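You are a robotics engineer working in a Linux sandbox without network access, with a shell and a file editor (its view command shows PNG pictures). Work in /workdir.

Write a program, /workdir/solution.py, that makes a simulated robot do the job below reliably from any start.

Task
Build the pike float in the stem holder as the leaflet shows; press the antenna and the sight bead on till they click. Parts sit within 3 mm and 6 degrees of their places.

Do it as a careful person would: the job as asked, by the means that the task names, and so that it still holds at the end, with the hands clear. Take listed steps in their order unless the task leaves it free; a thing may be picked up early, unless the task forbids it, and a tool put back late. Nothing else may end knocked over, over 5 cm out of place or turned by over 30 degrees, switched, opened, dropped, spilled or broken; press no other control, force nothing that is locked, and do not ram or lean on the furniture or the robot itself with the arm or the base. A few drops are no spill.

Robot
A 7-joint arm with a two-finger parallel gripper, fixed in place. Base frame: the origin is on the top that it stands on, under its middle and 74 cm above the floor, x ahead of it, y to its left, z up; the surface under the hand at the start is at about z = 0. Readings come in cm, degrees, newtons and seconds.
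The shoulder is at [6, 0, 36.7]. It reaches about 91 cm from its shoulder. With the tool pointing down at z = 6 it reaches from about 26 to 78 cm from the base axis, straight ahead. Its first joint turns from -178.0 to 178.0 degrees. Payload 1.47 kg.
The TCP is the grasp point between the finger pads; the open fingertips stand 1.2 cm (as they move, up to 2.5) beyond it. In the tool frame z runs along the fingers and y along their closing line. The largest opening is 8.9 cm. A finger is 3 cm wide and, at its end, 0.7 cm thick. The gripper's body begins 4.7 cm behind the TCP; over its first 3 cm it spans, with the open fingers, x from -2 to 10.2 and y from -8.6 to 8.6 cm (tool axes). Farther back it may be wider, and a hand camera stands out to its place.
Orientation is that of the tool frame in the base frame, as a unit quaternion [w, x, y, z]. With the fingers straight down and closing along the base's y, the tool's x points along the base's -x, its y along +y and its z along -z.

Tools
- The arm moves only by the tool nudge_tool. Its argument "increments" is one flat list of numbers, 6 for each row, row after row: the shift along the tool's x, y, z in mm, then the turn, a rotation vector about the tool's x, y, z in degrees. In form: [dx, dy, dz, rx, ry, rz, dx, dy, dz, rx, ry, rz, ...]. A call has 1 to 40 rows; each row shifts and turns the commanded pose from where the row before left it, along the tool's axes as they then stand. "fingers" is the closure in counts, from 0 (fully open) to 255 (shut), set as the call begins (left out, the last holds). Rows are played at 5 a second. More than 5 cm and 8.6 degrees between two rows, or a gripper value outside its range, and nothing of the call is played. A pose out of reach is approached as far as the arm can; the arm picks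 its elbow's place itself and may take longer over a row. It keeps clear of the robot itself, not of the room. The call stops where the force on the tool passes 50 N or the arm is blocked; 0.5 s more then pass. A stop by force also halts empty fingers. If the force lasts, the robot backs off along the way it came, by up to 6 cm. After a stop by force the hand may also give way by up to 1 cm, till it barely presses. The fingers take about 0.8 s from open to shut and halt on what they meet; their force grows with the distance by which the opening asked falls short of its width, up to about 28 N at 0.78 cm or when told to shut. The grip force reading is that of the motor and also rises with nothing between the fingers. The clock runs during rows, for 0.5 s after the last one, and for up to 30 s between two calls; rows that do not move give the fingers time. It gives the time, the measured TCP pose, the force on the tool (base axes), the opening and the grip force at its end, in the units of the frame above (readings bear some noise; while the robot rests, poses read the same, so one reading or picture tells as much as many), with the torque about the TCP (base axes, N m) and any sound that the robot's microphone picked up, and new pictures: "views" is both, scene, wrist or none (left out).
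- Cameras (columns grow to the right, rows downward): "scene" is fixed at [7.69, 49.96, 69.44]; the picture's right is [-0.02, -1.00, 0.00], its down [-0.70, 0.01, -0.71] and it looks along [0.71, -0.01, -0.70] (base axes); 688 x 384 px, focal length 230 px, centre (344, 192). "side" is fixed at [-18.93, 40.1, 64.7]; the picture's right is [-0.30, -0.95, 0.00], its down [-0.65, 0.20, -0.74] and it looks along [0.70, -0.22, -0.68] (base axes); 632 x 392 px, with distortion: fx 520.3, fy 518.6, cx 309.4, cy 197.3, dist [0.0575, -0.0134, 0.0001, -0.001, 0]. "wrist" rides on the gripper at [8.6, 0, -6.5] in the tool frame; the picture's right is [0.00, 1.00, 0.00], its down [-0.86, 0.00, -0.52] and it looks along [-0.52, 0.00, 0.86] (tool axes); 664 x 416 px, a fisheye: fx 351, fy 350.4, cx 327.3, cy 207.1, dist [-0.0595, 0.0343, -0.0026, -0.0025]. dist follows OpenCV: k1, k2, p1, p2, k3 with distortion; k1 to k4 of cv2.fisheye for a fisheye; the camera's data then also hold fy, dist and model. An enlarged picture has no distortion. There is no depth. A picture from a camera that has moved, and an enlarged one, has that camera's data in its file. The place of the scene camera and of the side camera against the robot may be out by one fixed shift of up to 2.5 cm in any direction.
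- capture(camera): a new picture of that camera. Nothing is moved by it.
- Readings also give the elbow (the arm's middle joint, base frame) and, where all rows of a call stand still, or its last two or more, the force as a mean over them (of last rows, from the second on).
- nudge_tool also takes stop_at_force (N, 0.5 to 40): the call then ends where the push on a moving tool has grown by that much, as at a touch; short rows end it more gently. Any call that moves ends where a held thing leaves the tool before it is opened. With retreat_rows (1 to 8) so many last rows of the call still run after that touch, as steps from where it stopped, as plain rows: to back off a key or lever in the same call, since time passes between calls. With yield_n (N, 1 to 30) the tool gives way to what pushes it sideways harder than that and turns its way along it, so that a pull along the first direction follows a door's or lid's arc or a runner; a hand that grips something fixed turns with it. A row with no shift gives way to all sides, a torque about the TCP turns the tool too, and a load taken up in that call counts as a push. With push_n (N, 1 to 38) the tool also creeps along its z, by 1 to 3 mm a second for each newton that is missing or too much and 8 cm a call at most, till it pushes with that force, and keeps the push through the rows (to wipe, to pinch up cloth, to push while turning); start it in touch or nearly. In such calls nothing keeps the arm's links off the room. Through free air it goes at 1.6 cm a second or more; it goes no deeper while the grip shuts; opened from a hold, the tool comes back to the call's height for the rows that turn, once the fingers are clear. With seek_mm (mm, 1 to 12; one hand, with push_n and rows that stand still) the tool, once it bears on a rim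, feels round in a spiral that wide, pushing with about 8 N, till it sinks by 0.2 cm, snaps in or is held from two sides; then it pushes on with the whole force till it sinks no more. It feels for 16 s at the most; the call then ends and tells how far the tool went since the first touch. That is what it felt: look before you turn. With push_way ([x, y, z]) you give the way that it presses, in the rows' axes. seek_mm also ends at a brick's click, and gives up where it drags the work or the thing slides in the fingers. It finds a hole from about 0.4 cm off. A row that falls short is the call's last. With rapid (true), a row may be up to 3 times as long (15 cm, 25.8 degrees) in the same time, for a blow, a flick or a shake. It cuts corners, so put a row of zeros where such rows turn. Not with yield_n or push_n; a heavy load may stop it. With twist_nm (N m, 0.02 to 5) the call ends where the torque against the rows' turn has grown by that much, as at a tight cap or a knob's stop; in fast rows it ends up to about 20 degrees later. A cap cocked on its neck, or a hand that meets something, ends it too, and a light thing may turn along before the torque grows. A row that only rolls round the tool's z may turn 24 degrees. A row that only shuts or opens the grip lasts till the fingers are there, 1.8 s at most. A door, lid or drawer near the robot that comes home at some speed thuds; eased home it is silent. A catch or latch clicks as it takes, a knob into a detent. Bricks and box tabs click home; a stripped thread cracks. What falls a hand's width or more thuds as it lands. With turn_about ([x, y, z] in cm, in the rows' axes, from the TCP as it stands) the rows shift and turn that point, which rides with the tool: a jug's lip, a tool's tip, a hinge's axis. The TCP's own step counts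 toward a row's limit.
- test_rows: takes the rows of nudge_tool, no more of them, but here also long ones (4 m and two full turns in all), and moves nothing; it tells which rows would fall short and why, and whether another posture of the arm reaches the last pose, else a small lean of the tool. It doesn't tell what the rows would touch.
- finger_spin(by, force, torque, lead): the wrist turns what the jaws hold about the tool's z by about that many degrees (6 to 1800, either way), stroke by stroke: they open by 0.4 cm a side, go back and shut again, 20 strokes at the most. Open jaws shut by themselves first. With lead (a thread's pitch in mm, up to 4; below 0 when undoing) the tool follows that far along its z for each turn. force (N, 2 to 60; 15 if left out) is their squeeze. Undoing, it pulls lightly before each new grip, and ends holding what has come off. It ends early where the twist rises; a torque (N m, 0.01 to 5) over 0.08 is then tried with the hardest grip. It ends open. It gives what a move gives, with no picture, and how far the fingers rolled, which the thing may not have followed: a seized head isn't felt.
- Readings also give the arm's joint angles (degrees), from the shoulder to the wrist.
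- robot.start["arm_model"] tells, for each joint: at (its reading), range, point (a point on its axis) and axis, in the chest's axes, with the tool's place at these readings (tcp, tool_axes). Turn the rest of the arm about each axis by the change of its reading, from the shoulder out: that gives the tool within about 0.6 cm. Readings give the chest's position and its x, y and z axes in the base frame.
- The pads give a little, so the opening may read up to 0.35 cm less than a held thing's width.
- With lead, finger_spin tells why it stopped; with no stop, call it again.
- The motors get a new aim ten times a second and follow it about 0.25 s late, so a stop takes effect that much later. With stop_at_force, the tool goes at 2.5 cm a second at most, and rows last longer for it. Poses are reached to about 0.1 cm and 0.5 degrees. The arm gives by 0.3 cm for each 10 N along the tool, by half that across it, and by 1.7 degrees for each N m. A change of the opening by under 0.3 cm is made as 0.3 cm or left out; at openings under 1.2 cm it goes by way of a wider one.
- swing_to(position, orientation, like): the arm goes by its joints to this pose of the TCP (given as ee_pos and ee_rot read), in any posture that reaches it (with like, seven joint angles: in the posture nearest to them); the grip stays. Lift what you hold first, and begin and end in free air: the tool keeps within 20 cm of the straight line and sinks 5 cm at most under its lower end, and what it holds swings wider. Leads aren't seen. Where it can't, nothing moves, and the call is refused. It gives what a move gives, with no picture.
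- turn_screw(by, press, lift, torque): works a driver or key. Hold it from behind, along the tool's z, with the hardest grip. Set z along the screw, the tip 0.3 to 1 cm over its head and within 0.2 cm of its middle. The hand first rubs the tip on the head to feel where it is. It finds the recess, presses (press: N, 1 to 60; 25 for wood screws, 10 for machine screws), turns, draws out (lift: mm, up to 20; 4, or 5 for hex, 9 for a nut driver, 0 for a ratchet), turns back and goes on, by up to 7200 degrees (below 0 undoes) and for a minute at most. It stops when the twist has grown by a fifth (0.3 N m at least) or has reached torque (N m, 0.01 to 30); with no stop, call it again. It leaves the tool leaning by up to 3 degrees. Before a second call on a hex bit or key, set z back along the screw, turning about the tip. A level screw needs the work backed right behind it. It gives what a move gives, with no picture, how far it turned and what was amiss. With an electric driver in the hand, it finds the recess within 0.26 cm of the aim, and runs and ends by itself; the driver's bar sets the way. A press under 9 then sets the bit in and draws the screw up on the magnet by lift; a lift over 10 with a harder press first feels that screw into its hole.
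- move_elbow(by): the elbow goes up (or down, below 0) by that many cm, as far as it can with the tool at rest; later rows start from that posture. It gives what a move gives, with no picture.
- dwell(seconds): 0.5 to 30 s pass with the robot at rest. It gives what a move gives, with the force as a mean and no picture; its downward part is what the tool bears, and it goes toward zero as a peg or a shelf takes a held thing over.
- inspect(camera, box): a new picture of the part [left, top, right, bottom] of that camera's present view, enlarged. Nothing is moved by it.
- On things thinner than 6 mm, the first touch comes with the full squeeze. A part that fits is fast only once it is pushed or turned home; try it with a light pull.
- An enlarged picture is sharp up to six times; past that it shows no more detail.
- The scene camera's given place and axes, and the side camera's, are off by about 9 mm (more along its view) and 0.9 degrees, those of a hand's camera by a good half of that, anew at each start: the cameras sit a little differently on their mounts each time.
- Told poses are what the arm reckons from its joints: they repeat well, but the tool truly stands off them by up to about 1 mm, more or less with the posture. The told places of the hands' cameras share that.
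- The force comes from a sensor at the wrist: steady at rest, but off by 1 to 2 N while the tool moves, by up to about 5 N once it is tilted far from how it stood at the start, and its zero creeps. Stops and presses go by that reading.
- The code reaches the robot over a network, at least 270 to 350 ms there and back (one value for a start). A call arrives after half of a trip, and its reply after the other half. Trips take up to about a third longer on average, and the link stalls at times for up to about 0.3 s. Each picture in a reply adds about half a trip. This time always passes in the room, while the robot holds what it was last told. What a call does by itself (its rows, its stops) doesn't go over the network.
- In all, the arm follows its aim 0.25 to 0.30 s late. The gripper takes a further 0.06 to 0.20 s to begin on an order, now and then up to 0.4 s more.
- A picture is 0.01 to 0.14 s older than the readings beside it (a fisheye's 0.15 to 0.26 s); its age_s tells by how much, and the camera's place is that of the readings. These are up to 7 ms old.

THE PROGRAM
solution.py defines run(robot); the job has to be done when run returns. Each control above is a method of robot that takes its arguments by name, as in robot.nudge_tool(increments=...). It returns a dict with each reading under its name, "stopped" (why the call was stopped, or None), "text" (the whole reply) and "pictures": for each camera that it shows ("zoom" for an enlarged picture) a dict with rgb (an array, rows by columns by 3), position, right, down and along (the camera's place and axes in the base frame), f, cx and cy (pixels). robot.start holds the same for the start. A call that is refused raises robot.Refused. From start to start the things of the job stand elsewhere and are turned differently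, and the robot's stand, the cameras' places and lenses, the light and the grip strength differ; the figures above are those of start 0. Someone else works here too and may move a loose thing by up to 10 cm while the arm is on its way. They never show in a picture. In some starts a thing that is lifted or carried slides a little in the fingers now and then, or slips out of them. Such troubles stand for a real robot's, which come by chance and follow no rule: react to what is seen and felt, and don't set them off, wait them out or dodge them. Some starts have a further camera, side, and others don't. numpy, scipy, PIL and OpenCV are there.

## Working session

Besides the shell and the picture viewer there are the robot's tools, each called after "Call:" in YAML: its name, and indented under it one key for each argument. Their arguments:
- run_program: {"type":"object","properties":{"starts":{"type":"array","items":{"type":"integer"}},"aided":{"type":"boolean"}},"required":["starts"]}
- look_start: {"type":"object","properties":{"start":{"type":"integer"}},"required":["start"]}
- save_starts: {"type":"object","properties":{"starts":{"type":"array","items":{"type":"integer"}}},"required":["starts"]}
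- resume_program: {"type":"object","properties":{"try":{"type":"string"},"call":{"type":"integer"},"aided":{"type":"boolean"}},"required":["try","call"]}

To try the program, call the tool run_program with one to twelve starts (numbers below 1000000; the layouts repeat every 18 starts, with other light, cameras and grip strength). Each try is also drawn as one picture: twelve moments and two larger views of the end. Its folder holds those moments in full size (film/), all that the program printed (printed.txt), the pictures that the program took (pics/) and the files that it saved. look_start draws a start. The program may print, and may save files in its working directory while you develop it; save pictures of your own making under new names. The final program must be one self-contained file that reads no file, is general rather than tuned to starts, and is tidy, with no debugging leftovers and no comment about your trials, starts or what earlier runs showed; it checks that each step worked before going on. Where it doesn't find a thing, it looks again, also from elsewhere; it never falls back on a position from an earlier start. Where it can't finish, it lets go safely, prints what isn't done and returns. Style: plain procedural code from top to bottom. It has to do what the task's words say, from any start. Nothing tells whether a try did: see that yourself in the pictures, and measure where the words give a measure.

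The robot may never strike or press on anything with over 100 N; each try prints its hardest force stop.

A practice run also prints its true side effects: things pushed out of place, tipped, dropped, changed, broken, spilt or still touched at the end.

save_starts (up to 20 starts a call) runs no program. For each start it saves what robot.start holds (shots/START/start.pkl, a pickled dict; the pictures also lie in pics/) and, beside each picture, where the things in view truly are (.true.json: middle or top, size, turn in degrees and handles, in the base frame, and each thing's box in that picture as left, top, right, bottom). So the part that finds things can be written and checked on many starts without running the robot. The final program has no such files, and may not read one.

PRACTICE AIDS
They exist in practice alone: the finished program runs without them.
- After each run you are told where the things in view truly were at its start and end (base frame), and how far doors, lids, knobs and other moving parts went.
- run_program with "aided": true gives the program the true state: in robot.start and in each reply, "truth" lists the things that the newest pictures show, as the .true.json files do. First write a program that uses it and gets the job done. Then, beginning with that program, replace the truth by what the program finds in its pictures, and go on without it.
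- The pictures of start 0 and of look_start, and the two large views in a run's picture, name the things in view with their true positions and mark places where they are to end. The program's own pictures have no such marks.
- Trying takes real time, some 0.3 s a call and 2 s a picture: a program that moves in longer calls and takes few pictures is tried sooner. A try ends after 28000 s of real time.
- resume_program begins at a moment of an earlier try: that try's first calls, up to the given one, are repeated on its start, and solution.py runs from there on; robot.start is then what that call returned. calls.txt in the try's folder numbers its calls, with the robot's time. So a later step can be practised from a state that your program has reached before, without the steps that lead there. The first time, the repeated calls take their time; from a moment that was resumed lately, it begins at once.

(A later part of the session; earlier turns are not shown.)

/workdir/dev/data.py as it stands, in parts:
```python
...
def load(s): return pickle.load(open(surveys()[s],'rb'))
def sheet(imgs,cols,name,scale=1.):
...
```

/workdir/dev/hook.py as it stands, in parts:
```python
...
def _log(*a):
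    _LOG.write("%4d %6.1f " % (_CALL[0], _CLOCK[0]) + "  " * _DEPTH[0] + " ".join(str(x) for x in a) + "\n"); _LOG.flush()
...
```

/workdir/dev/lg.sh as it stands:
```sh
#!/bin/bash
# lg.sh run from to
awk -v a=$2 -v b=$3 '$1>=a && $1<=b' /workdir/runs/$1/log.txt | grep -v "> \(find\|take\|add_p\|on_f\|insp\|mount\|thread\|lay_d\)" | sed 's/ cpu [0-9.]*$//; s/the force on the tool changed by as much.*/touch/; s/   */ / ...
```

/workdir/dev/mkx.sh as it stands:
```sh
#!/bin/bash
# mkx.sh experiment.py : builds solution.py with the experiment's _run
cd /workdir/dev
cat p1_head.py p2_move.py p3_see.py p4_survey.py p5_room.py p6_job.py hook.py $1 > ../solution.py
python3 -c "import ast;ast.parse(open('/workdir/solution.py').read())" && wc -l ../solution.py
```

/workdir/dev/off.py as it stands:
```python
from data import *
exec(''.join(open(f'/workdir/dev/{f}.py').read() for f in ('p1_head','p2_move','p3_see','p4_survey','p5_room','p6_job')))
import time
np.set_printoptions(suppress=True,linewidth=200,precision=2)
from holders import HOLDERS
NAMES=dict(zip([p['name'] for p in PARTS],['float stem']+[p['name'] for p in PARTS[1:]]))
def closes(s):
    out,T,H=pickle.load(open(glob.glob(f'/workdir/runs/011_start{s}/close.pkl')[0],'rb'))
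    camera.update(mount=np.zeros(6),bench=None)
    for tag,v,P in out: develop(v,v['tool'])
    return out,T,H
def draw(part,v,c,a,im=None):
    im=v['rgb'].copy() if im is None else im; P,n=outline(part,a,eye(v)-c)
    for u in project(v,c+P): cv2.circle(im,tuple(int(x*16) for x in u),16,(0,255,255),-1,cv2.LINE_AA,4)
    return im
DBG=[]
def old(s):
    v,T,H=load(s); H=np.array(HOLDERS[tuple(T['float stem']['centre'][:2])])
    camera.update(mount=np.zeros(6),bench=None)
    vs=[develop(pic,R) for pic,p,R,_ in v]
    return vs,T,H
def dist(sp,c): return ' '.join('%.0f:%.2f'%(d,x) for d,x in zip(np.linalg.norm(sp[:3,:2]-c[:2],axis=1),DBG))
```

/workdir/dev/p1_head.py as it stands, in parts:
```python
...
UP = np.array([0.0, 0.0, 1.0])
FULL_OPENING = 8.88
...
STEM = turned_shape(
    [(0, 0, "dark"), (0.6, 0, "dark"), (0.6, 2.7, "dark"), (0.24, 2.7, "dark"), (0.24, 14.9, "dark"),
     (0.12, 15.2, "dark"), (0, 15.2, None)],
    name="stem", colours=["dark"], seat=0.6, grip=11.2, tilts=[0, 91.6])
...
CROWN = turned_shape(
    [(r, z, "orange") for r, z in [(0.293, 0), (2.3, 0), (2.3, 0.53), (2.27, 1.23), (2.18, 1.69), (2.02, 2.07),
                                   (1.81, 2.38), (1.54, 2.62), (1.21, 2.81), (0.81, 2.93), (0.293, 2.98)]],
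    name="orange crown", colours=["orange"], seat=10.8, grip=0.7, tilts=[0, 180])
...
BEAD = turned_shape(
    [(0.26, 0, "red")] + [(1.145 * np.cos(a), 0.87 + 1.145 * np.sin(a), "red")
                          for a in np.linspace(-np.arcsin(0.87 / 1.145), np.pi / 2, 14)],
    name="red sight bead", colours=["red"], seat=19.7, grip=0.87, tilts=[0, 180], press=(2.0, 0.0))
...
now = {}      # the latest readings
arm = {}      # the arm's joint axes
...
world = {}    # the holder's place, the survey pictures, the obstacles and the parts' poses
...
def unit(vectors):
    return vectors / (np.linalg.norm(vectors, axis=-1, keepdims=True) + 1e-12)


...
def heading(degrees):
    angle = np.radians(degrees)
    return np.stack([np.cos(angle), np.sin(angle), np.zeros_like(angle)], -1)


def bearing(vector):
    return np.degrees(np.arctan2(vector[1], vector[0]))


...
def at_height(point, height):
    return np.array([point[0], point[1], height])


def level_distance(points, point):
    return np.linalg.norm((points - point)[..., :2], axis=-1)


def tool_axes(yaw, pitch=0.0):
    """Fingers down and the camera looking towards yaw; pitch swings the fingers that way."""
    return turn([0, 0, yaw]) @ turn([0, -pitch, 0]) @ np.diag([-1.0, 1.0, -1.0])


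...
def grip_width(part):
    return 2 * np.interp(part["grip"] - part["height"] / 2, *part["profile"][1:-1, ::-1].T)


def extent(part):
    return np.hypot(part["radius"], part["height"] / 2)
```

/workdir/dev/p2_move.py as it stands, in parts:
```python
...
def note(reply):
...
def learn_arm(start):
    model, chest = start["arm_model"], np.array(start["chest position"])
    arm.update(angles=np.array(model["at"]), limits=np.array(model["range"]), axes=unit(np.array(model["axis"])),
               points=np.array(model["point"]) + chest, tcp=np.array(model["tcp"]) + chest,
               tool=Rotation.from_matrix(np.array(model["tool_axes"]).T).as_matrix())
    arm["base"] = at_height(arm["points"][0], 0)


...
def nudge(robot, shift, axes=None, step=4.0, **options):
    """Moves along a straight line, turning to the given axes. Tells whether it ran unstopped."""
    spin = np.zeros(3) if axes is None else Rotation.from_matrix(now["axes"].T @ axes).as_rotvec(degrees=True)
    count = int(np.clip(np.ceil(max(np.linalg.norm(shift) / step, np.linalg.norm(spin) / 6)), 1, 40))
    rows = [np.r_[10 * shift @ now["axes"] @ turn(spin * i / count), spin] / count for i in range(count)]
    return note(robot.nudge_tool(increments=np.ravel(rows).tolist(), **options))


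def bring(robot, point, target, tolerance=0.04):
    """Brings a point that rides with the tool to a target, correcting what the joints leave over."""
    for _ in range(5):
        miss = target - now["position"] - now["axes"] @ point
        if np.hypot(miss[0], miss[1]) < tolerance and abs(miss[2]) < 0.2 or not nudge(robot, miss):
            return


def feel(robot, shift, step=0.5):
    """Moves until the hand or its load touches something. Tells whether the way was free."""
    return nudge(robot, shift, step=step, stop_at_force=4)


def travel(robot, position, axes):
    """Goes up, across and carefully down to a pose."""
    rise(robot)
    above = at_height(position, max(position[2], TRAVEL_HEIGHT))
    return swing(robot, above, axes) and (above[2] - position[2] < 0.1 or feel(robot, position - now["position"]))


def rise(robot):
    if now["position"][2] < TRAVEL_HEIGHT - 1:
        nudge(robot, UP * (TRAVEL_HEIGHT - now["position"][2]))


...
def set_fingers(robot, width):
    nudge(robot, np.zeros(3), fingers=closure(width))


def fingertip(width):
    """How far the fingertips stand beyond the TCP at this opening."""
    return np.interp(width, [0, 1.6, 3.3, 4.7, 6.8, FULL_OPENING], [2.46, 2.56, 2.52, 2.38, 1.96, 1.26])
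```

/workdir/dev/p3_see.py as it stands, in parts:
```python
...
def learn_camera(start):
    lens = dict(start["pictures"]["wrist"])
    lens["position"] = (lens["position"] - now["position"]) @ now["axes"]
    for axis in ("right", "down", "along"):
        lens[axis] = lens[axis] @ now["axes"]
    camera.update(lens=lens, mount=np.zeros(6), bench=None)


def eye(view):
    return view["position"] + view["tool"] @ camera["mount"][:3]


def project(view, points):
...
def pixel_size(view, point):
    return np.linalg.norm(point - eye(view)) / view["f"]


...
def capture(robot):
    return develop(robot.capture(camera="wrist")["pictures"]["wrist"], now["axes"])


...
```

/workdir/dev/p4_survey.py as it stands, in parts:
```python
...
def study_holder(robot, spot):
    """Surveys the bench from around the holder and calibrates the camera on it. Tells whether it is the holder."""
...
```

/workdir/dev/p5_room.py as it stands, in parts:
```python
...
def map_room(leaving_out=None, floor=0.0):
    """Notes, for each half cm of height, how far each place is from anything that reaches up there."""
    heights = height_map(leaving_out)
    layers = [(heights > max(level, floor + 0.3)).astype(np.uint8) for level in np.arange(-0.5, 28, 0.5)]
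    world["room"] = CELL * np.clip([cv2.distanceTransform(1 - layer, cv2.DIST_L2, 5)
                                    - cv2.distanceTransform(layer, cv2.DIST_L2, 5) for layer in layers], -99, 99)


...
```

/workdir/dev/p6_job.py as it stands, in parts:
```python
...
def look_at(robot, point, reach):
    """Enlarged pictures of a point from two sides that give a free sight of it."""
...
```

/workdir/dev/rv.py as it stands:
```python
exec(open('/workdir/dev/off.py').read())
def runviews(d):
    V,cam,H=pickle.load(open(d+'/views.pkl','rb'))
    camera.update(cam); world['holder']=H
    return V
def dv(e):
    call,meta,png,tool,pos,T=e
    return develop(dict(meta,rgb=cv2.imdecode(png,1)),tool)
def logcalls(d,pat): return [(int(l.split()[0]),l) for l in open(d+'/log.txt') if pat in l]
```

View /workdir/dev/a.png

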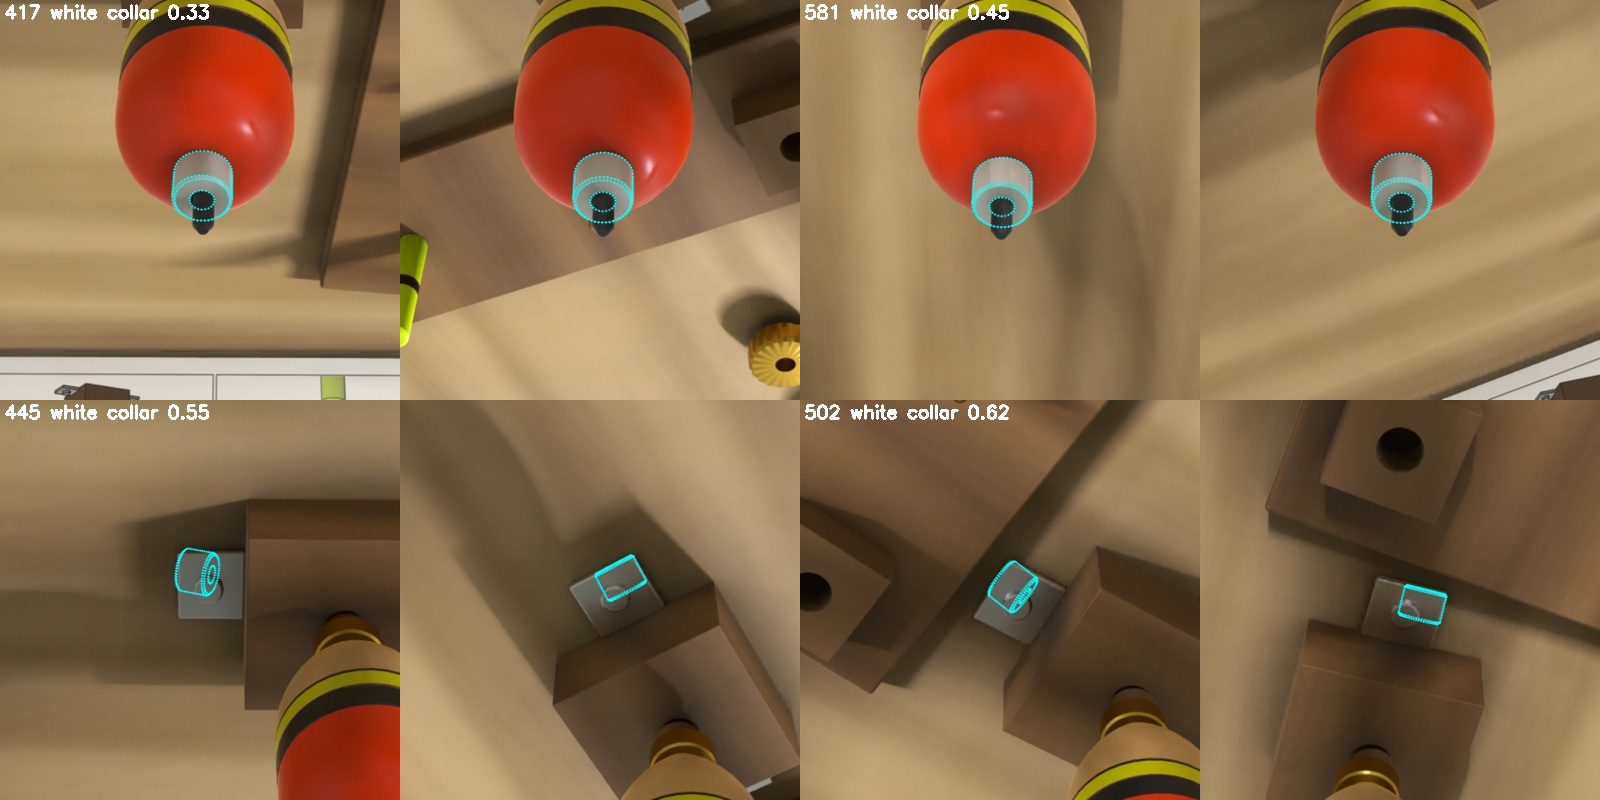

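```bash
cd /workdir/dev; echo S4; ./lg.sh 019_start4 215 262 150; echo S3; ./lg.sh 019_start3 225 243 170 | grep -v " - nudge\| - swing"; ./lg.sh 019_start3 318 336 150; ./lg.sh 019_start3 428 447 150
```

```text
S4
 215 459.9 - nudge [16.78, 45.21, 2.84] F [-0.4, 0.9, -0.2] op 6.0 
 216 461.9 - nudge [16.76, 45.18, 2.8] F [-0.6, 0.9, -0.2] op 4.4 
 217 461.9 < match balsa belly ([16.74 45.13 2.41], [-0. -0. -1.], 0.50) TRUE [16.8, 45.0, 2.5] tilt 180
 218 465.4 - nudge [16.73, 45.18, 6.79] F [-0.5, 1.0, -0.3] op 4.4 
 218 465.4 < take ([0.13 0. 0.38], [0.21 0. 0.98]) TRUE [16.8, 45.0, 6.5] tilt 180
 218 465.4 inhand err [ 0.12 -0.04 -0.13] tilt 180 est 180
 219 468.9 - nudge [16.77, 45.29, 29.02] F [-0.7, 0.8, -0.3] op 4.35 
 220 471.3 - swing [57.49, 9.08, 28.97] F [3.2, 1.4, 0.7] op 4.35 
 221 483.0 - nudge [57.46, 9.24, 4.07] F [3.4, 1.4, 1.3] op 4.35 
 222 486.7 - nudge [57.5, 9.22, 2.8] F [2.6, 1.0, 3.9] op 4.35 
 223 488.0 - nudge [57.47, 9.15, 2.65] F [3.1, 1.3, 1.2] op 5.6 
 224 490.1 - nudge [57.47, 11.85, 4.17] F [3.1, 1.2, 1.3] op 5.6 
 225 492.5 - nudge [57.53, 11.72, 28.98] F [3.0, 1.3, 1.3] op 5.6 
 226 494.0 - nudge [57.54, 11.73, 28.95] F [3.1, 1.3, 1.3] op 8.88 
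 226 494.0 < lay_down None TRUE [58.0, 10.8, 1.8] tilt 73
 227 499.6 - swing [57.44, 18.76, 28.98] F [-0.2, 0.9, 0.1] op 8.88 
 230 503.2 - swing [48.75, 13.72, 29.06] F [0.0, 0.8, 0.4] op 8.88 
 232 503.2 < match balsa belly ([57.91 10.83 1.88], [-0.11 -0.95 0.3 ], 0.93) TRUE [58.0, 10.8, 1.8] tilt 73
 232 503.2 < find ([57.91 10.83 1.88], [-0.11 -0.95 0.3 ]) TRUE [58.0, 10.8, 1.8] tilt 73
 232 503.2 < plan_grasp balsa belly (5.08, [57.69 8.87 3.58], R(yaw 84 pitch 12.0), 6.00, ([-1.57 0. 2.07], [ 0.87 0. -0.49]), False) TRUE [58.0, 10.8
 233 507.3 - nudge [48.84, 13.71, 28.98] F [0.1, 0.9, 0.1] op 6.0 
 234 512.8 - swing [57.52, 7.44, 29.07] F [-0.8, 0.7, -0.1] op 6.0 
 235 521.3 - nudge [57.5, 7.5, 10.36] F [-0.7, 0.6, -0.1] op 6.0 
 236 521.3 < match balsa belly ([57.92 10.79 1.88], [-0.11 -0.95 0.3 ], 0.94) TRUE [58.0, 10.8, 1.8] tilt 73
 237 525.4 - nudge [57.68, 8.61, 4.64] F [-0.7, 0.7, 0.0] op 6.0 
 238 527.9 - nudge [57.73, 8.87, 3.58] F [-1.1, 0.6, 0.0] op 6.0 
 239 529.9 - nudge [57.72, 8.85, 3.49] F [-0.8, 0.6, -0.3] op 4.51 
 240 529.9 < match balsa belly ([57.87 10.76 1.88], [-0.11 -0.95 0.3 ], 0.79) TRUE [57.9, 10.8, 1.8] tilt 73
 241 533.2 - nudge [57.68, 8.79, 7.53] F [-0.8, 0.8, -0.3] op 4.51 
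 241 533.2 < take ([-1.55 0. 1.97], [ 0.87 0. -0.49]) TRUE [57.9, 10.7, 5.9] tilt 73
 241 533.2 inhand err [ 0. -0.01 0.02] tilt 73 est 73
 241 533.2 < plan_mount balsa belly R(yaw -64 pitch -60.8) TRUE [57.9, 10.7, 5.9] tilt 73
 242 536.1 - nudge [57.71, 8.75, 29.02] F [-0.8, 0.8, -0.2] op 4.51 
 243 536.1 REFUSED swing_to it found no way there; nothing moved
 243 536.1 < mount False TRUE [57.9, 10.7, 27.4] tilt 73
 244 539.5 - swing [57.47, 9.68, 29.04] F [3.2, 1.2, 1.0] op 4.51 
 245 549.6 - nudge [57.49, 9.6, 5.91] F [2.9, 1.0, 1.1] op 4.51 
 246 553.3 - nudge [57.48, 9.61, 4.75] F [2.7, 1.3, 1.6] op 4.51 STOP stopped in row 14: touch
 247 554.6 - nudge [57.48, 9.61, 4.75] F [3.0, 1.3, 1.1] op 5.68 
 248 556.7 - nudge [57.5, 12.25, 6.24] F [3.1, 1.0, 1.2] op 5.68 
 249 559.5 - nudge [57.42, 12.21, 28.89] F [3.0, 1.4, 1.0] op 5.68 
 250 561.9 - nudge [57.42, 12.23, 28.98] F [3.2, 1.4, 1.3] op 8.88 
 250 561.9 < lay_down None TRUE [57.5, 8.7, 2.4] tilt 0
 251 567.4 - swing [57.45, 18.78, 29.01] F [0.1, 0.8, 0.0] op 8.88 
 254 570.9 - swing [48.78, 13.69, 29.04] F [0.1, 1.0, 0.1] op 8.88 
 256 570.9 < match balsa belly ([57.51 8.72 2.37], [ 0. -0. 1.], 0.96) TRUE [57.5, 8.7, 2.4] tilt 0
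 256 570.9 < find ([57.51 8.72 2.37], [ 0. -0. 1.]) TRUE [57.5, 8.7, 2.4] tilt 0
 256 570.9 < plan_grasp balsa belly (0.00, [57.51 8.72 5.36], R(yaw -170 pitch -0.0), 6.00, ([-0. -0. 2.99], [ 0. 0. -1.]), False) TRUE [57.5, 8.7, 2.
 257 575.3 - nudge [48.81, 13.72, 29.03] F [0.2, 0.9, 0.1] op 6.0 
 258 578.9 - swing [57.52, 8.72, 29.04] F [-0.1, 0.6, 0.0] op 6.0 
 259 586.6 - nudge [57.51, 8.74, 12.35] F [0.0, 0.8, 0.1] op 6.0 
 260 586.6 < match balsa belly ([57.49 8.7 2.37], [ 0. -0. 1.], 0.95) TRUE [57.5, 8.7, 2.4] tilt 0
 261 590.8 - nudge [57.53, 8.71, 6.32] F [-0.2, 0.7, 0.1] op 6.0 
 262 592.0 - nudge [57.51, 8.71, 6.34] F [0.0, 0.7, 0.1] op 6.0 
S3
 230 495.9 < match balsa belly ([47.18 35.17 1.52], [-0.19 -0.95 0.26], 0.11) TRUE [38.0, 16.8, 2.4] tilt 180
 236 512.3 < match balsa belly ([86.38 15.15 2.99], [-0.16 0.94 0.29], 0.00) TRUE [38.0, 16.8, 2.4] tilt 180
 242 519.4 < match balsa belly ([75.8 12.48 3. ], [0.15 0.94 0.3 ], 0.00) TRUE [38.0, 16.8, 2.4] tilt 180
 242 519.4 < find None TRUE [38.0, 16.8, 2.4] tilt 180
 242 519.4 > survey_again balsa belly 1
 318 696.5 - swing [53.21, 8.59, 29.04] F [0.6, 0.4, 0.1] op 8.87 
 320 696.5 < match balsa belly ([45.31 3.5 1.92], [-0.85 0.43 0.3 ], 0.79) TRUE [45.3, 3.6, 1.8] tilt 73
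 320 696.5 < find ([45.31 3.5 1.92], [-0.85 0.43 0.3 ]) TRUE [45.3, 3.6, 1.8] tilt 73
 320 696.5 < plan_grasp balsa belly (5.14, [43.56 4.39 3.63], R(yaw -27 pitch 12.0), 6.00, ([-1.57 0. 2.08], [ 0.87 -0. -0.49]), False) TRUE [45.3, 3.
 321 700.5 - nudge [53.2, 8.57, 29.03] F [0.6, 0.3, -0.2] op 5.97 
 322 703.8 - swing [42.28, 5.05, 29.09] F [0.2, 0.4, 0.0] op 5.97 
 323 712.2 - nudge [42.29, 4.99, 10.35] F [0.3, 0.5, -0.2] op 5.97 
 324 712.2 < match balsa belly ([45.25 3.53 1.92], [-0.85 0.43 0.3 ], 0.94) TRUE [45.3, 3.6, 1.8] tilt 73
 325 716.3 - nudge [43.31, 4.5, 4.64] F [0.6, 0.3, -0.4] op 5.97 
 326 718.5 - nudge [43.5, 4.46, 3.62] F [0.4, 0.3, -0.2] op 5.97 
 327 720.6 - nudge [43.49, 4.46, 3.62] F [0.7, 0.3, 0.0] op 4.52 
 328 720.6 < match balsa belly ([44.96 3.66 1.92], [-0.85 0.43 0.3 ], 0.49) TRUE [45.3, 3.5, 1.8] tilt 73
 329 723.8 - nudge [43.42, 4.43, 7.57] F [0.6, 0.2, -0.2] op 4.52 
 329 723.8 < take ([-1.28 -0. 2.01], [ 0.87 -0. -0.49]) TRUE [45.2, 3.5, 5.8] tilt 73
 329 723.8 inhand err [-0.32 -0.03 0.14] tilt 73 est 73
 329 723.8 < plan_mount balsa belly R(yaw -202 pitch -60.5) TRUE [45.2, 3.5, 5.8] tilt 73
 330 727.3 - nudge [43.58, 4.28, 28.95] F [0.5, 0.6, -0.4] op 4.52 
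 331 727.3 REFUSED swing_to it found no way there; nothing moved
 331 727.3 < mount False TRUE [45.4, 3.4, 27.2] tilt 73
 332 727.3 REFUSED swing_to it found no way there; nothing moved
 333 727.3 REFUSED swing_to it found no way there; nothing moved
 334 727.3 REFUSED swing_to it found no way there; nothing moved
 335 732.5 - swing [45.46, 3.04, 29.07] F [0.2, 0.1, -0.3] op 4.52 
 336 742.6 - nudge [45.6, 2.99, 5.56] F [0.6, 0.4, -0.1] op 4.52 
 428 942.6 - swing [54.0, 11.96, 29.01] F [0.4, 0.1, -0.2] op 8.87 
 430 942.6 < match black band ([56.6 21.54 10.3 ], [0. 0.01 1. ], 0.89) TRUE [56.6, 21.6, 10.4] tilt 0
 430 942.6 < on_float ([56.6 21.54 10.3 ], [0. 0.01 1. ]) TRUE [56.6, 21.6, 10.4] tilt 0
 430 942.6 < add_part True TRUE [56.6, 21.6, 10.4] tilt 0
 431 950.0 - swing [50.63, 16.06, 28.99] F [0.4, 0.1, 0.0] op 8.87 
 434 953.4 - swing [60.33, 18.66, 28.98] F [0.3, 0.1, -0.3] op 8.87 
 436 953.4 < match orange crown ([58.01 8.44 1.48], [ 0. -0. 1.], 0.94) TRUE [58.0, 8.6, 1.5] tilt 0
 436 953.4 < find ([58.01 8.44 1.48], [ 0. -0. 1.]) TRUE [58.0, 8.6, 1.5] tilt 0
 436 953.4 < plan_grasp orange crown (0.00, [58.01 8.44 2.56], R(yaw -170 pitch -0.0), 5.99, ([0. 0. 1.08], [ 0. 0. -1.]), False) TRUE [58.0, 8.6, 1.5
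 437 957.0 - nudge [60.31, 18.64, 28.97] F [0.4, 0.3, -0.2] op 5.97 
 438 959.2 - swing [57.99, 8.43, 29.03] F [0.7, 0.2, -0.1] op 5.97 
 439 967.8 - nudge [58.0, 8.5, 9.46] F [0.4, -0.1, 0.0] op 5.97 
 440 967.8 < match orange crown ([57.95 8.48 1.48], [ 0. -0. 1.], 0.98) TRUE [58.0, 8.6, 1.5] tilt 0
 441 971.9 - nudge [58.02, 8.44, 4.37] F [0.6, -0.2, 0.1] op 5.97 STOP stopped in row 12: touch
 442 973.1 - nudge [57.9, 8.44, 4.38] F [0.5, 0.1, -0.4] op 7.16 
 443 975.2 - nudge [57.89, 8.45, 7.43] F [0.4, 0.1, -0.1] op 7.16 
 444 977.3 - nudge [57.91, 8.46, 28.92] F [0.2, 0.3, -0.5] op 7.16 
 445 978.5 - nudge [57.95, 8.47, 28.97] F [0.4, 0.1, -0.1] op 8.87 
 445 978.5 < take None TRUE [56.8, 14.2, 1.5] tilt 0
 445 978.5 > survey_again orange crown 1
 446 982.3 - swing [42.36, 22.93, 31.02] F [0.6, -0.3, -0.2] op 8.87 
```

```bash
cd /workdir/dev; echo S13; ./lg.sh 019_start13 136 157 150; echo S1; ./lg.sh 019_start1 160 236 170 | grep -v " - nudge\| - swing" | grep -i "belly\|survey"
```

```text
S13
 138 286.7 - swing [4.38, -55.13, 29.02] F [-0.3, -0.2, 0.0] op 8.88 
 140 286.7 < match large brass ring ([ 14.26 -55.05 0.43], [ 0. -0. 1.], 0.99) TRUE [14.2, -55.1, 0.5] tilt 0
 140 286.7 < find ([ 14.26 -55.05 0.43], [ 0. -0. 1.]) TRUE [14.2, -55.1, 0.5] tilt 0
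 140 286.7 < plan_grasp large brass ring (0.13, [ 14.26 -55.05 2.72], R(yaw -200 pitch -0.0), 3.50, ([0. 0. 2.28], [ 0. 0. -1.]), False) TRUE [14.2, -
 141 290.6 - nudge [4.35, -55.14, 29.03] F [0.1, -0.1, 0.0] op 3.51 
 142 294.6 - swing [14.3, -55.09, 29.0] F [-0.1, -0.2, -0.1] op 3.51 
 143 303.2 - nudge [14.28, -55.04, 9.89] F [-0.1, 0.0, 0.0] op 3.51 
 144 303.2 < match large brass ring ([ 14.26 -55.06 0.43], [ 0. -0. 1.], 0.96) TRUE [14.2, -55.1, 0.5] tilt 0
 145 307.4 - nudge [14.3, -55.11, 3.79] F [0.1, 0.0, -0.1] op 3.51 
 146 308.5 - nudge [14.2, -55.04, 3.69] F [0.0, -0.1, -0.3] op 3.51 
 147 309.5 - nudge [14.3, -55.09, 3.8] F [0.1, 0.1, 0.0] op 3.51 
 148 310.6 - nudge [14.28, -55.04, 3.64] F [0.1, 0.0, -0.1] op 3.51 
 149 312.9 - nudge [14.25, -55.08, 2.78] F [-0.1, 0.0, -0.2] op 3.51 
 150 314.5 - nudge [14.25, -55.07, 2.77] F [0.1, -0.1, -0.1] op 0.0 
 151 314.5 < match large brass ring ([ 14.15 -55.36 0.43], [ 0. -0. 1.], 0.00) TRUE [8.9, -59.6, 0.5] tilt 0
 152 316.8 - nudge [14.25, -55.06, 2.76] F [0.1, 0.0, -0.2] op 1.2 
 153 319.1 - nudge [14.27, -55.01, 5.79] F [0.0, 0.0, -0.3] op 1.2 
 154 321.3 - nudge [14.16, -54.93, 28.96] F [-0.1, 0.1, -0.3] op 1.2 
 155 323.2 - nudge [14.18, -55.01, 29.03] F [0.1, -0.2, -0.3] op 8.88 
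 155 323.2 < take None TRUE [8.9, -59.6, 0.5] tilt 0
 155 323.2 > survey_again large brass ring 1
 156 328.2 - swing [13.28, -31.08, 31.05] F [0.0, -0.1, -0.3] op 8.88 
S1
 184 392.0 < match balsa belly ([ 4.76 -28.48 2.51], [-0. -0. 1.], 0.69) TRUE [4.7, -28.6, 2.4] tilt 0
 190 399.0 < match balsa belly ([ 8.38 -29.95 1.87], [-0.91 0.4 0.12], 0.09) TRUE [4.7, -28.6, 2.4] tilt 0
 199 415.0 < match balsa belly ([ 15.32 -36.49 2.04], [-0.96 0. 0.28], 0.07) TRUE [4.7, -28.6, 2.4] tilt 0
 205 424.4 < match balsa belly ([ 12.27 -69.21 2.93], [0.9 0.34 0.28], 0.00) TRUE [4.7, -28.6, 2.4] tilt 0
 211 431.5 < match balsa belly ([ 6.65 -70.83 2.92], [-0.97 -0.01 0.26], 0.00) TRUE [4.7, -28.6, 2.4] tilt 0
 211 431.5 > survey_again balsa belly 1
 227 463.5 < match balsa belly ([ 4.69 -28.45 2.23], [ 0. -0. 1.], 0.88) TRUE [4.7, -28.6, 2.4] tilt 0
 227 463.5 spots balsa belly ([ 4.63 -28.49], [ 10.63 -30.49], [ 14.13 -66.49], [-13.87 -69.99], [ 27.63 -48.74], [ 27.38 -51.49]) ([ 4.69 -28.45 2.23], [ 0. -0. 1.]) TRU
 227 463.5 < survey_again None TRUE [4.7, -28.6, 2.4] tilt 0
 233 486.6 < match balsa belly ([ 4.77 -28.48 2.48], [0. 0. 1.], 0.79) TRUE [4.7, -28.6, 2.4] tilt 0
 233 486.6 < plan_grasp balsa belly (0.01, [ 4.77 -28.48 5.47], R(yaw 90 pitch -0.0), 6.00, ([0. 0. 2.99], [-0. -0. -1.]), False) TRUE [4.7, -28.6, 2.4] tilt 0
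```

```bash
cd /workdir/dev; grep -n "thud\|left the\|leaves\|slip" ../runs/019_start2/log.txt | cut -c1-220 | head -20; echo; grep "< take\|< mount\|< lay_down\|< find" ../runs/019_start2/log.txt | sed 's/ cpu.*//; s/   */ /g' | cut -c1-150 | tail -42
```

```text
354: 282  598.5     - nudge [44.27, 9.41, 6.08] F [-0.2, 0.0, 0.0] op 1.4 STOP stopped in row 8: the held thing left the tool; the commanded pose is now the measured one 
454: 359  772.1     - nudge [48.34, 42.58, 29.09] F [-0.2, 0.6, 0.0] op 0.0 STOP stopped in row 6: the held thing left the tool; the commanded pose is now the measured one ['heard: thud']
563: 447  950.5     - swing [48.81, 25.91, 28.94] F [2.4, -3.0, 0.1] op 0.0 STOP the held thing left the tool; the commanded pose is now the measured one ['heard: thud']
726: 582 1242.7     - swing [57.75, 22.8, 30.96] F [-0.3, 1.3, 0.0] op 0.0 STOP the held thing left the tool; the commanded pose is now the measured one ['heard: thud']
882: 728 1467.4     - swing [56.54, 12.77, 28.93] F [0.4, -0.5, -0.3] op 0.0 STOP the held thing left the tool; the commanded pose is now the measured one ['heard: thud']

 139 284.8 < mount True TRUE [51.5, 26.7, 3.8] tilt 0
 151 308.9 < find ([63.91 36.84 0.48], [ 0. -0. 1.]) TRUE [63.9, 36.8, 0.5] tilt 0
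 161 337.9 < take ([ 0. -0. 2.26], [ 0. 0. -1.]) TRUE [63.9, 36.8, 4.5] tilt 0
 181 382.1 < mount True TRUE [51.5, 26.8, 4.7] tilt 0
 193 400.4 < find ([40.74 31.96 3.44], [-0. -0. 1.]) TRUE [40.7, 31.9, 3.4] tilt 0
 203 428.8 < take ([-0.06 -0. 3.05], [-0. 0. -1.]) TRUE [40.7, 31.9, 7.4] tilt 0
 219 468.5 < mount True TRUE [51.5, 26.8, 7.5] tilt 0
 231 486.8 < find ([57.87 16.86 0.47], [ 0. -0. 1.]) TRUE [57.9, 16.8, 0.5] tilt 0
 240 513.5 < take ([-0.04 -0. 2.03], [ 0. 0. -1.]) TRUE [57.8, 16.8, 4.4] tilt 0
 256 552.9 < mount True TRUE [51.5, 26.7, 10.4] tilt 0
 268 567.9 < find ([44.3 9.44 1.51], [-0. -0. 1.]) TRUE [44.3, 9.4, 1.5] tilt 0
 286 606.6 < take None TRUE [44.3, 9.4, 1.5] tilt 0
 308 653.4 < find ([44.28 9.48 1.54], [-0. -0. 1.]) TRUE [44.3, 9.4, 1.5] tilt 0
 317 679.6 < take ([ 0.08 -0. 0.98], [-0. 0. -1.]) TRUE [44.2, 9.4, 5.5] tilt 0
 337 721.5 < mount True TRUE [51.5, 26.7, 12.3] tilt 0
 349 742.3 < find ([48.31 42.55 0.52], [ 0. -0. 1.]) TRUE [48.3, 42.5, 0.5] tilt 0
 358 769.3 < take ([0. 0. 2.13], [ 0. -0. -1.]) TRUE [48.3, 42.4, 4.5] tilt 0
 361 779.2 < mount False TRUE [45.1, 40.8, 0.5] tilt 180
 387 829.3 < find ([45.05 40.84 0.49], [-0. -0. 1.]) TRUE [45.1, 40.8, 0.5] tilt 180
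 399 860.5 < take ([ 0.01 -0. 2.2 ], [-0. 0. -1.]) TRUE [45.0, 40.8, 4.5] tilt 180
 419 900.4 < mount True TRUE [51.5, 26.8, 14.3] tilt 180
 431 912.9 < find ([39.49 37.45 3.87], [-0. -0. 1.]) TRUE [39.5, 37.4, 3.8] tilt 0
 445 945.6 < take ([ 0.01 -0. 2.03], [-0. -0. -1.]) TRUE [39.5, 37.4, 7.8] tilt 0
 448 952.6 < mount False TRUE [47.1, 31.3, 0.6] tilt 90
 473 1001.6 < find ([47.08 31.37 0.58], [-0.26 0.97 0. ]) TRUE [47.1, 31.3, 0.6] tilt 90
 487 1033.5 < take ([-0.1 -0. 2.49], [ 0.98 -0. -0.21]) TRUE [47.1, 31.3, 4.6] tilt 90
 489 1036.3 < mount False TRUE [47.1, 31.2, 26.6] tilt 90
 497 1064.9 < lay_down None TRUE [59.7, 5.9, 0.6] tilt 90
 504 1074.8 < find ([59.69 5.98 0.55], [ 1. 0.04 -0.01]) TRUE [59.7, 5.9, 0.6] tilt 90
 514 1102.3 < take ([ 0.3 -0. 2.62], [ 0.92 -0. -0.4 ]) TRUE [59.6, 5.9, 4.6] tilt 90
 535 1146.3 < mount True TRUE [51.5, 26.7, 17.8] tilt 0
 570 1208.8 < find ([75.3 22.39 1.11], [0. 0. 1.]) TRUE [75.3, 22.3, 1.0] tilt 0
 580 1237.7 < take ([-0.59 -0. 1.82], [ 0.21 -0. -0.98]) TRUE [75.3, 22.3, 4.9] tilt 0
 583 1244.8 < mount False TRUE [39.4, 15.5, 0.9] tilt 142
 608 1288.2 < find ([39.42 15.45 1.23], [ 0. -0. 1.]) TRUE [39.4, 15.5, 0.9] tilt 142
 622 1319.8 < take ([-0.1 -0. 1.42], [-0. 0. -1.]) TRUE [39.4, 15.4, 5.0] tilt 142
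 726 1462.4 < mount False TRUE [51.9, 26.6, 21.7] tilt 142
 732 1474.7 < lay_down None TRUE [48.8, 13.2, 1.0] tilt 0
 738 1481.0 < find None TRUE [48.8, 13.2, 1.0] tilt 0
 764 1528.4 < find ([48.82 13.31 0.97], [0. 0. 1.]) TRUE [48.8, 13.2, 1.0] tilt 0
 774 1556.4 < take ([-0.01 -0. 1.87], [ 0. 0. -1.]) TRUE [48.7, 13.2, 4.9] tilt 0
 792 1588.0 < mount True TRUE [51.5, 26.7, 20.8] tilt 0
```

```bash
cd /workdir/dev; cat x1.py | head -40; python3 - <<'E'
import json,glob
f=glob.glob('/workdir/shots/1/pics/*wrist*.true.json')+glob.glob('/workdir/shots/1/*.true.json')+glob.glob('/workdir/shots/1/pics/*scene*.true.json')
print(f)
T=json.load(open(f[-1]))
for t in (T if isinstance(T,list) else T.get('things',T)): print(json.dumps(t)[:230])
E
cat holders.py | head -30
```

```text
def _run(robot):
    note(robot.start); learn_arm(robot.start); learn_camera(robot.start)
    rise(robot)
    H = np.array([16.7, -46.35, 0])
    def tryit(src, dst):
        ok0 = swing(robot, *src)
        j = posture(*dst)
        j0 = posture(*src)
        ok = swing(robot, *dst)
        _log("TEST", _fmt(src), "->", _fmt(dst), "src", ok0, "ok", ok, "j0", j0 if j0 is None else j0.round(0), "j", j if j is None else j.round(0))
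        return ok
    A = np.array([17.34, -25.25, 29.0]); B = np.array([7.36, -25.45, 29.0])
    for y0 in (180, 0):
        for y in (90, 45, 135, 0, 180):
            tryit((A, tool_axes(y0)), (B, tool_axes(y)))
    tryit((np.array([7.36, -40, 29.0]), tool_axes(90)), (B, tool_axes(90)))
    nudge(robot, B - now["position"], tool_axes(90)); _log("nudged", _fmt(now["axes"]))
    for r in (40, 52, 64):
        for turned in (90, 135, 180, 225, 270):
            for pitch in (-60,):
                P = at_height(arm["base"] + r * heading(-77.0), 29)
                tryit((np.array([17.0, -45, 29.0]), tool_axes(30, 12)), (P, tool_axes(-77 + turned, pitch)))
['/workdir/shots/1/pics/000_wrist.true.json', '/workdir/shots/1/pics/000_scene.true.json']
{"name": "float stem", "centre": [14.0, -37.3, 8.6], "size": [1.2, 1.2, 15.2], "yaw": -90.0, "tilt": 0, "foot_top_z": [1.0, 16.2], "box": [317, 177, 324, 190]}
{"name": "small steel ring", "centre": [9.9, -62.4, 0.5], "size": [1.5, 1.4, 0.9], "yaw": 29.0, "tilt": 0, "foot_top_z": [0.0, 0.9]}
{"name": "large brass ring", "centre": [27.2, -64.1, 0.5], "size": [2.1, 2.0, 0.9], "yaw": -70.0, "tilt": 0, "foot_top_z": [0.0, 0.9], "box": [415, 161, 423, 168]}
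{"name": "balsa belly", "centre": [4.7, -28.6, 2.4], "size": [4.6, 4.4, 4.8], "yaw": -129.0, "tilt": 0, "foot_top_z": [0.0, 4.8], "box": [275, 203, 292, 220]}
{"name": "black band", "centre": [-0.7, -41.7, 0.5], "size": [4.6, 4.4, 0.9], "yaw": 50.0, "tilt": 0, "foot_top_z": [0.0, 0.9], "box": [318, 233, 334, 249]}
{"name": "orange crown", "centre": [23.6, -50.1, 1.5], "size": [4.6, 4.4, 3.0], "yaw": -84.0, "tilt": 0, "foot_top_z": [0.0, 3.0], "box": [363, 158, 378, 174]}
{"name": "white collar", "centre": [2.9, -29.8, 0.5], "size": [1.4, 1.3, 1.0], "yaw": 77.0, "tilt": 0, "foot_top_z": [0.0, 1.0]}
{"name": "lime antenna", "centre": [30.0, -37.4, 3.8], "size": [1.2, 1.1, 5.6], "yaw": -90.0, "tilt": 0, "foot_top_z": [1.0, 6.6], "box": [331, 130, 336, 139]}
{"name": "red sight bead", "centre": [21.0, -61.4, 1.0], "size": [2.3, 2.2, 2.0], "yaw": 62.0, "tilt": 0, "foot_top_z": [0.0, 2.0], "box": [403, 178, 410, 186]}
{"name": "sinker mould leaflet", "centre": [48.1, -4.0, 13.3], "size": [42.0, 19.3, 26.5], "yaw": -90.0, "tilt": 0, "foot_top_z": [0.0, 26.5], "box": [150, 20, 314, 104]}
{"name": "pike float leaflet", "centre": [47.5, -51.6, 13.3], "size": [42.0, 19.3, 26.5], "yaw": -88.0, "tilt": 0, "foot_top_z": [0.0, 26.5], "box": [318, 10, 496, 135]}
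{"name": "thumb nut", "centre": [20.7, -24.8, 0.8], "size": [3.1, 3.1, 1.5], "yaw": -90.0, "tilt": 0, "foot_top_z": [0.0, 1.5], "box": [281, 153, 291, 164]}
{"name": "thumb nut", "centre": [20.7, -18.5, 0.8], "size": [3.1, 3.1, 1.5], "yaw": -90.0, "tilt": 0, "foot_top_z": [0.0, 1.5], "box": [260, 149, 271, 159]}
{"name": "peg board", "centre": [22.3, -37.3, 1.7], "size": [8.0, 22.5, 3.4], "yaw": -90.0, "tilt": 0, "foot_top_z": [0.0, 3.4], "box": [306, 124, 349, 201]}
{"name": "mould top", "centre": [28.7, -4.0, 0.8], "size": [17.2, 5.4, 1.6], "yaw": -90.0, "tilt": 0, "foot_top_z": [0.0, 1.6], "box": [195, 105, 256, 135]}
{"name": "steel spacer", "centre": [13.2, -24.5, 0.5], "size": [2.0, 1.9, 1.0], "yaw": -90.0, "tilt": 0, "foot_top_z": [0.0, 1.0], "box": [276, 179, 283, 186]}
HOLDERS={(24.7, 26.3): [36.45, 26.65], (14.0, -37.3): [16.7, -46.35], (37.3, 21.6): [51.5, 26.7], (44.3, 18.3): [56.55, 21.6], (26.0, 24.9): [36.4, 26.75], (26.4, -36.5): [26.65, -46.4], (35.7, 20.6): [46.55, 21.75], (35.3, 17.2): [46.45, 26.75], (22.9, 24.0): [36.45, 26.65], (44.0, 22.2): [56.45, 26.75], (29.0, 22.2): [41.45, 26.75], (28.1, 21.1): [41.5, 26.6], (40.9, -5.0): [51.57, -14.1], (10.4, -33.2): [16.7, -46.5], (32.0, 22.9): [46.4, 26.7], (22.8, 20.0): [36.6, 26.6], (38.0, 15.8): [51.35, 21.75], (28.5, 22.1): [41.5, 26.65]}
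```

```bash
cd /workdir/dev; ls ../shots | tr '\n' ' '; python3 - <<'E'
import pickle
for s in (1,19,0,18):
    try:
        d=pickle.load(open(f'/workdir/shots/{s}/start.pkl','rb')); print(s,d['ee_pos'],d['pictures']['wrist']['f'])
    except Exception as e: print(s,e)
E
cat > x2.py <<'E'

def _T(part): return _TRUTH["float stem" if part is STEM else part["name"]]
def xlook(robot, part, tag):
    note(robot.dwell(seconds=2)); rise(robot); set_fingers(robot, FULL_OPENING); capture(robot)
    t = _T(part); c = np.array(t["centre"])
    _log("RESULT", tag, t["centre"], "tilt", t["tilt"], "yaw", t["yaw"], t["foot_top_z"])
    print(tag, t["centre"], t["tilt"])
    if level_distance(c, world["holder"]) > 36 or c[2] < -1: return False
    map_room(part); look_at(robot, c, extent(part) + 2.5)
    return True
def xgrab(robot, part, yaw, pitch, point=None):
    t = _T(part); c = np.array(t["centre"])
    if point is None: point = at_height(c, t["foot_top_z"][0] + (0.87 if t["tilt"] < 5 else 1.145))
    axes, w = tool_axes(yaw, pitch), grip_width(part)
    position = point - axes @ [np.clip(pitch / 20, -1, 1) * (point[2] < 1.6), 0, fingertip(w) - 0.55]
    set_fingers(robot, w + 1.6)
    travel(robot, position - 5 * axes[:, 2], axes); feel(robot, position - now["position"]); set_fingers(robot, 0)
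    held = (point - now["position"]) @ now["axes"]
    nudge(robot, 6 * UP)
    return held
def xput(robot, held, target, yaw, pitch):
    axes = tool_axes(yaw, pitch)
    nudge(robot, target + 5 * UP - axes @ held - now["position"], axes)
    bring(robot, held, target + 1.0 * UP)
    feel(robot, -1.3 * UP, 0.1)
    set_fingers(robot, now["opening"] + 1.2); feel(robot, -3 * now["axes"][:, 2])
def xdrop(robot, S, yaw):
    travel(robot, at_height(S, 29), tool_axes(yaw)); nudge(robot, 6 * heading(yaw + 90.0), step=1.0, fingers=0)
def _run(robot):
    f = robot.start["pictures"]["wrist"]["f"]
    note(robot.start); learn_arm(robot.start); learn_camera(robot.start); world["built"] = 0
    rise(robot); nudge(robot, at_height(arm["base"] + 32 * heading(bearing(now["position"] - arm["base"])), 40) - now["position"])
    study_holder(robot, np.array([16.7, -46.35, 3.0]))
    S = np.array([4.0, -54.0, 0])
    if abs(f - _F1) < 0.01:
        for k, (a, b) in enumerate([(0, -30), (0, -48), (0, -60), (24, -48), (24, -60), (24, -60), (24, -60), (0, -60), (24, -60), (0, -40), (24, -60)]):
            held = xgrab(robot, BEAD, 90, a); xput(robot, held, S + 1.1 * UP, 90, b)
            if not xlook(robot, BEAD, "put %d %d" % (a, b)): return
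        for k in range(10):
            xgrab(robot, BEAD, 90, 0); xdrop(robot, S, 90)
            if not xlook(robot, BEAD, "drop"): return
    else:
        def grip():
            t = _T(CROWN); return at_height(t["centre"], t["foot_top_z"][0] + {0: 0.7, 1: 2.3, 2: 2.3}[(t["tilt"] > 30) + (t["tilt"] > 150)])
        for k, (a, b, where) in enumerate([(0, -50, S + 2.3 * UP), (24, -60, S + 2.3 * UP), (24, -60, S + 2.3 * UP), (24, -60, world["holder"] + 2.25 * UP)]):
            held = xgrab(robot, CROWN, 90, a, grip()); xput(robot, held, where, 90, b)
            if not xlook(robot, CROWN, "put %d %d" % (a, b)): return
        for k in range(6):
            xgrab(robot, CROWN, 90, 0, grip()); xdrop(robot, S, 90)
            if not xlook(robot, CROWN, "drop"): return
E
python3 - <<'E'
import pickle
f=pickle.load(open('/workdir/shots/1/start.pkl','rb'))['pictures']['wrist']['f']
open('/workdir/dev/x2.py','a').write('_F1 = %r\n'%f)
E
./mkx.sh x2.py
```

```text
0 1 10 1003 1011 1020 11 12 123456 13 14 15 16 17 18 19 2 20 21 22 23 27 3 30 32 39 4 45 48 5 500001 500002 6 7 777777 8 9 999998 1 [40.73, -25.06, 30.63] 351.0
19 [-1.37, -48.85, 28.62] 351.0
0 [39.33, 15.34, 26.83] 351.0
18 [46.27, -1.3, 29.3] 351.0
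1258 ../solution.py
```

```bash
cd /workdir/dev; sed -i 's/f = robot.start\["pictures"\]\["wrist"\]\["f"\]/f = robot.start["ee_pos"][0]/; s/^_F1 = .*/_F1 = 40.73/; s/abs(f - _F1) < 0.01/abs(f - _F1) < 1/' x2.py; ./mkx.sh x2.py
```

```text
1258 ../solution.py
```

Call:
run_program:
  starts: [1,19]
  aided: true

```text
start 1: the program ran to its end; ended at 1037 s after 483 calls; force stops 0; side effects: none; picture: runs/020_start1/film.png
truly, at the start (base frame, cm): float stem middle [14.0, -37.3, 8.6], turned -90.0 degrees; small steel ring middle [9.9, -62.4, 0.5], turned 29.0 degrees; large brass ring middle [27.2, -64.1, 0.5], turned -70.0 degrees; balsa belly middle [4.7, -28.6, 2.4], turned -129.0 degrees; black band middle [-0.7, -41.7, 0.5], turned 50.0 degrees; orange crown middle [23.6, -50.1, 1.5], turned -84.0 degrees; white collar middle [2.9, -29.8, 0.5], turned 77.0 degrees; lime antenna middle [30.0, -37.4, 3.8], turned -90.0 degrees; red sight bead middle [21.0, -61.4, 1.0], turned 62.0 degrees; sinker mould leaflet middle [48.1, -4.0, 13.3], turned -90.0 degrees; pike float leaflet middle [47.5, -51.6, 13.3], turned -88.0 degrees; thumb nut middle [20.7, -24.8, 0.8], turned -90.0 degrees; thumb nut middle [20.7, -18.5, 0.8], turned -90.0 degrees; peg board middle [22.3, -37.3, 1.7], turned -90.0 degrees; mould top middle [28.7, -4.0, 0.8], turned -90.0 degrees; steel spacer middle [13.2, -24.5, 0.5], turned -90.0 degrees
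truly, at the end (base frame, cm): float stem middle [14.0, -37.3, 8.6], turned -90.0 degrees; small steel ring middle [9.9, -62.4, 0.5], turned 29.0 degrees; large brass ring middle [27.2, -64.1, 0.5], turned -70.0 degrees; balsa belly middle [5.4, -29.5, 2.3], turned -129.0 degrees; black band middle [-0.7, -41.7, 0.5], turned 50.0 degrees; orange crown middle [23.6, -50.1, 1.5], turned -84.0 degrees; white collar middle [2.9, -29.8, 0.5], turned 77.0 degrees; lime antenna middle [30.0, -37.4, 3.8], turned -90.0 degrees; red sight bead middle [14.8, -42.4, 1.1], turned 12.0 degrees; peg board middle [22.3, -37.3, 1.7], turned -90.0 degrees; pike float leaflet middle [47.5, -51.6, 13.3], turned -88.0 degrees; thumb nut middle [20.7, -24.8, 0.8], turned -90.0 degrees; steel spacer middle [13.2, -24.5, 0.5], turned -90.0 degrees; steel spacer middle [13.2, -19.0, 0.5], turned -90.0 degrees; thumb nut middle [20.7, -18.5, 0.8], turned -90.0 degrees
put 0 -30 [3.7, -55.2, 1.0] 0
put 0 -48 [3.5, -51.9, 1.0] 157
put 0 -60 [3.8, -53.8, 0.9] 157
put 24 -48 [7.4, -60.7, 1.0] 128
put 24 -60 [3.7, -54.3, 1.0] 123
put 24 -60 [3.0, -53.9, 1.0] 132
put 24 -60 [2.6, -53.4, 1.0] 128
put 0 -60 [4.2, -55.4, 0.9] 142
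put 24 -60 [3.2, -53.6, 1.0] 128
put 0 -40 [3.9, -53.6, 1.0] 107
put 24 -60 [2.3, -55.2, 1.0] 123
drop [14.8, -42.4, 1.1] 88
drop [14.8, -42.4, 1.1] 88
drop [14.8, -42.4, 1.1] 88
drop [14.8, -42.4, 1.1] 88
drop [14.8, -42.4, 1.1] 88
drop [14.8, -42.4, 1.1] 88
drop [14.8, -42.4, 1.1] 88
drop [14.8, -42.4, 1.1] 88
drop [14.8, -42.4, 1.1] 88
drop [14.8, -42.4, 1.1] 88
built 0 calls 483 clock 1035.8 cpu 47

start 19: the program ran to its end; ended at 542 s after 232 calls; force stops 0; side effects: none; picture: runs/020_start19/film.png
truly, at the start (base frame, cm): float stem middle [14.0, -37.3, 8.6], turned -90.0 degrees; small steel ring middle [9.9, -62.4, 0.5], turned 29.0 degrees; large brass ring middle [27.1, -64.1, 0.5], turned -70.0 degrees; balsa belly middle [4.7, -28.6, 2.4], turned -129.0 degrees; black band middle [-0.7, -41.7, 0.5], turned 50.0 degrees; orange crown middle [23.6, -50.1, 1.5], turned -84.0 degrees; white collar middle [2.8, -29.8, 0.5], turned 77.0 degrees; lime antenna middle [30.0, -37.4, 3.8], turned -90.0 degrees; red sight bead middle [21.0, -61.4, 1.0], turned 62.0 degrees; peg board middle [22.2, -37.3, 1.7], turned -90.0 degrees; steel spacer middle [13.2, -24.5, 0.5], turned -90.0 degrees; thumb nut middle [20.7, -24.8, 0.8], turned -90.0 degrees; steel spacer middle [13.2, -19.0, 0.5], turned -90.0 degrees
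truly, at the end (base frame, cm): float stem middle [11.8, -35.3, 8.6], turned -91.0 degrees; small steel ring middle [9.9, -62.4, 0.5], turned 29.0 degrees; large brass ring middle [27.1, -64.1, 0.5], turned -70.0 degrees; balsa belly middle [4.8, -28.7, 2.3], turned -128.0 degrees; black band middle [-0.7, -41.7, 0.5], turned 50.0 degrees; orange crown middle [3.8, -54.0, 1.5], turned -21.0 degrees; white collar middle [2.8, -29.8, 0.5], turned 77.0 degrees; lime antenna middle [28.5, -37.1, 3.8], turned -94.0 degrees; red sight bead middle [21.0, -61.4, 1.0], turned 62.0 degrees; peg board middle [20.8, -36.6, 1.7], turned -94.0 degrees; steel spacer middle [13.2, -24.5, 0.5], turned -90.0 degrees; thumb nut middle [20.7, -24.8, 0.8], turned -90.0 degrees; steel spacer middle [13.2, -19.0, 0.5], turned -90.0 degrees; thumb nut middle [20.7, -18.5, 0.8], turned -90.0 degrees
put 0 -50 [4.4, -55.5, 1.5] 0
put 24 -60 [4.3, -49.8, 1.5] 180
put 24 -60 [3.7, -57.5, 1.5] 180
put 24 -60 [17.0, -47.0, 5.0] 116
drop [-8.6, -66.9, 1.5] 179
drop [2.2, -54.0, 1.5] 180
drop [1.3, -53.8, 1.5] 180
drop [-2.4, -56.1, 1.5] 0
drop [3.0, -54.3, 1.5] 0
drop [3.8, -54.0, 1.5] 0
built 0 calls 232 clock 540.9 cpu 37
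```

```bash
cd /workdir/dev; cat > t30.py <<'E'
exec(open('rv.py').read())
V=runviews('/workdir/runs/020_start1')
Z=[e for e in V if e[1].get('model')!='fisheye' and e[0]>50]
ims=[]
for e in Z[:24]:
    v=dv(e); t=e[5]['red sight bead']; c=np.array(t['centre'])
    u=project(v,c); r=int(1.7/pixel_size(v,c))
    im=cv2.getRectSubPix(v['rgb'],(2*r,2*r),tuple(map(float,u))); im=cv2.resize(im,(250,250),interpolation=cv2.INTER_AREA)
    s=unit(eye(v)-c)
    cv2.putText(im,'%d t%d v%.0f'%(e[0],t['tilt'],np.degrees(np.arccos(s[2]))),(3,15),0,0.5,(255,255,255),1)
    ims.append(im)
sheet(ims,6,'a.png')
E
python3 t30.py
```

```text
(no output)
```

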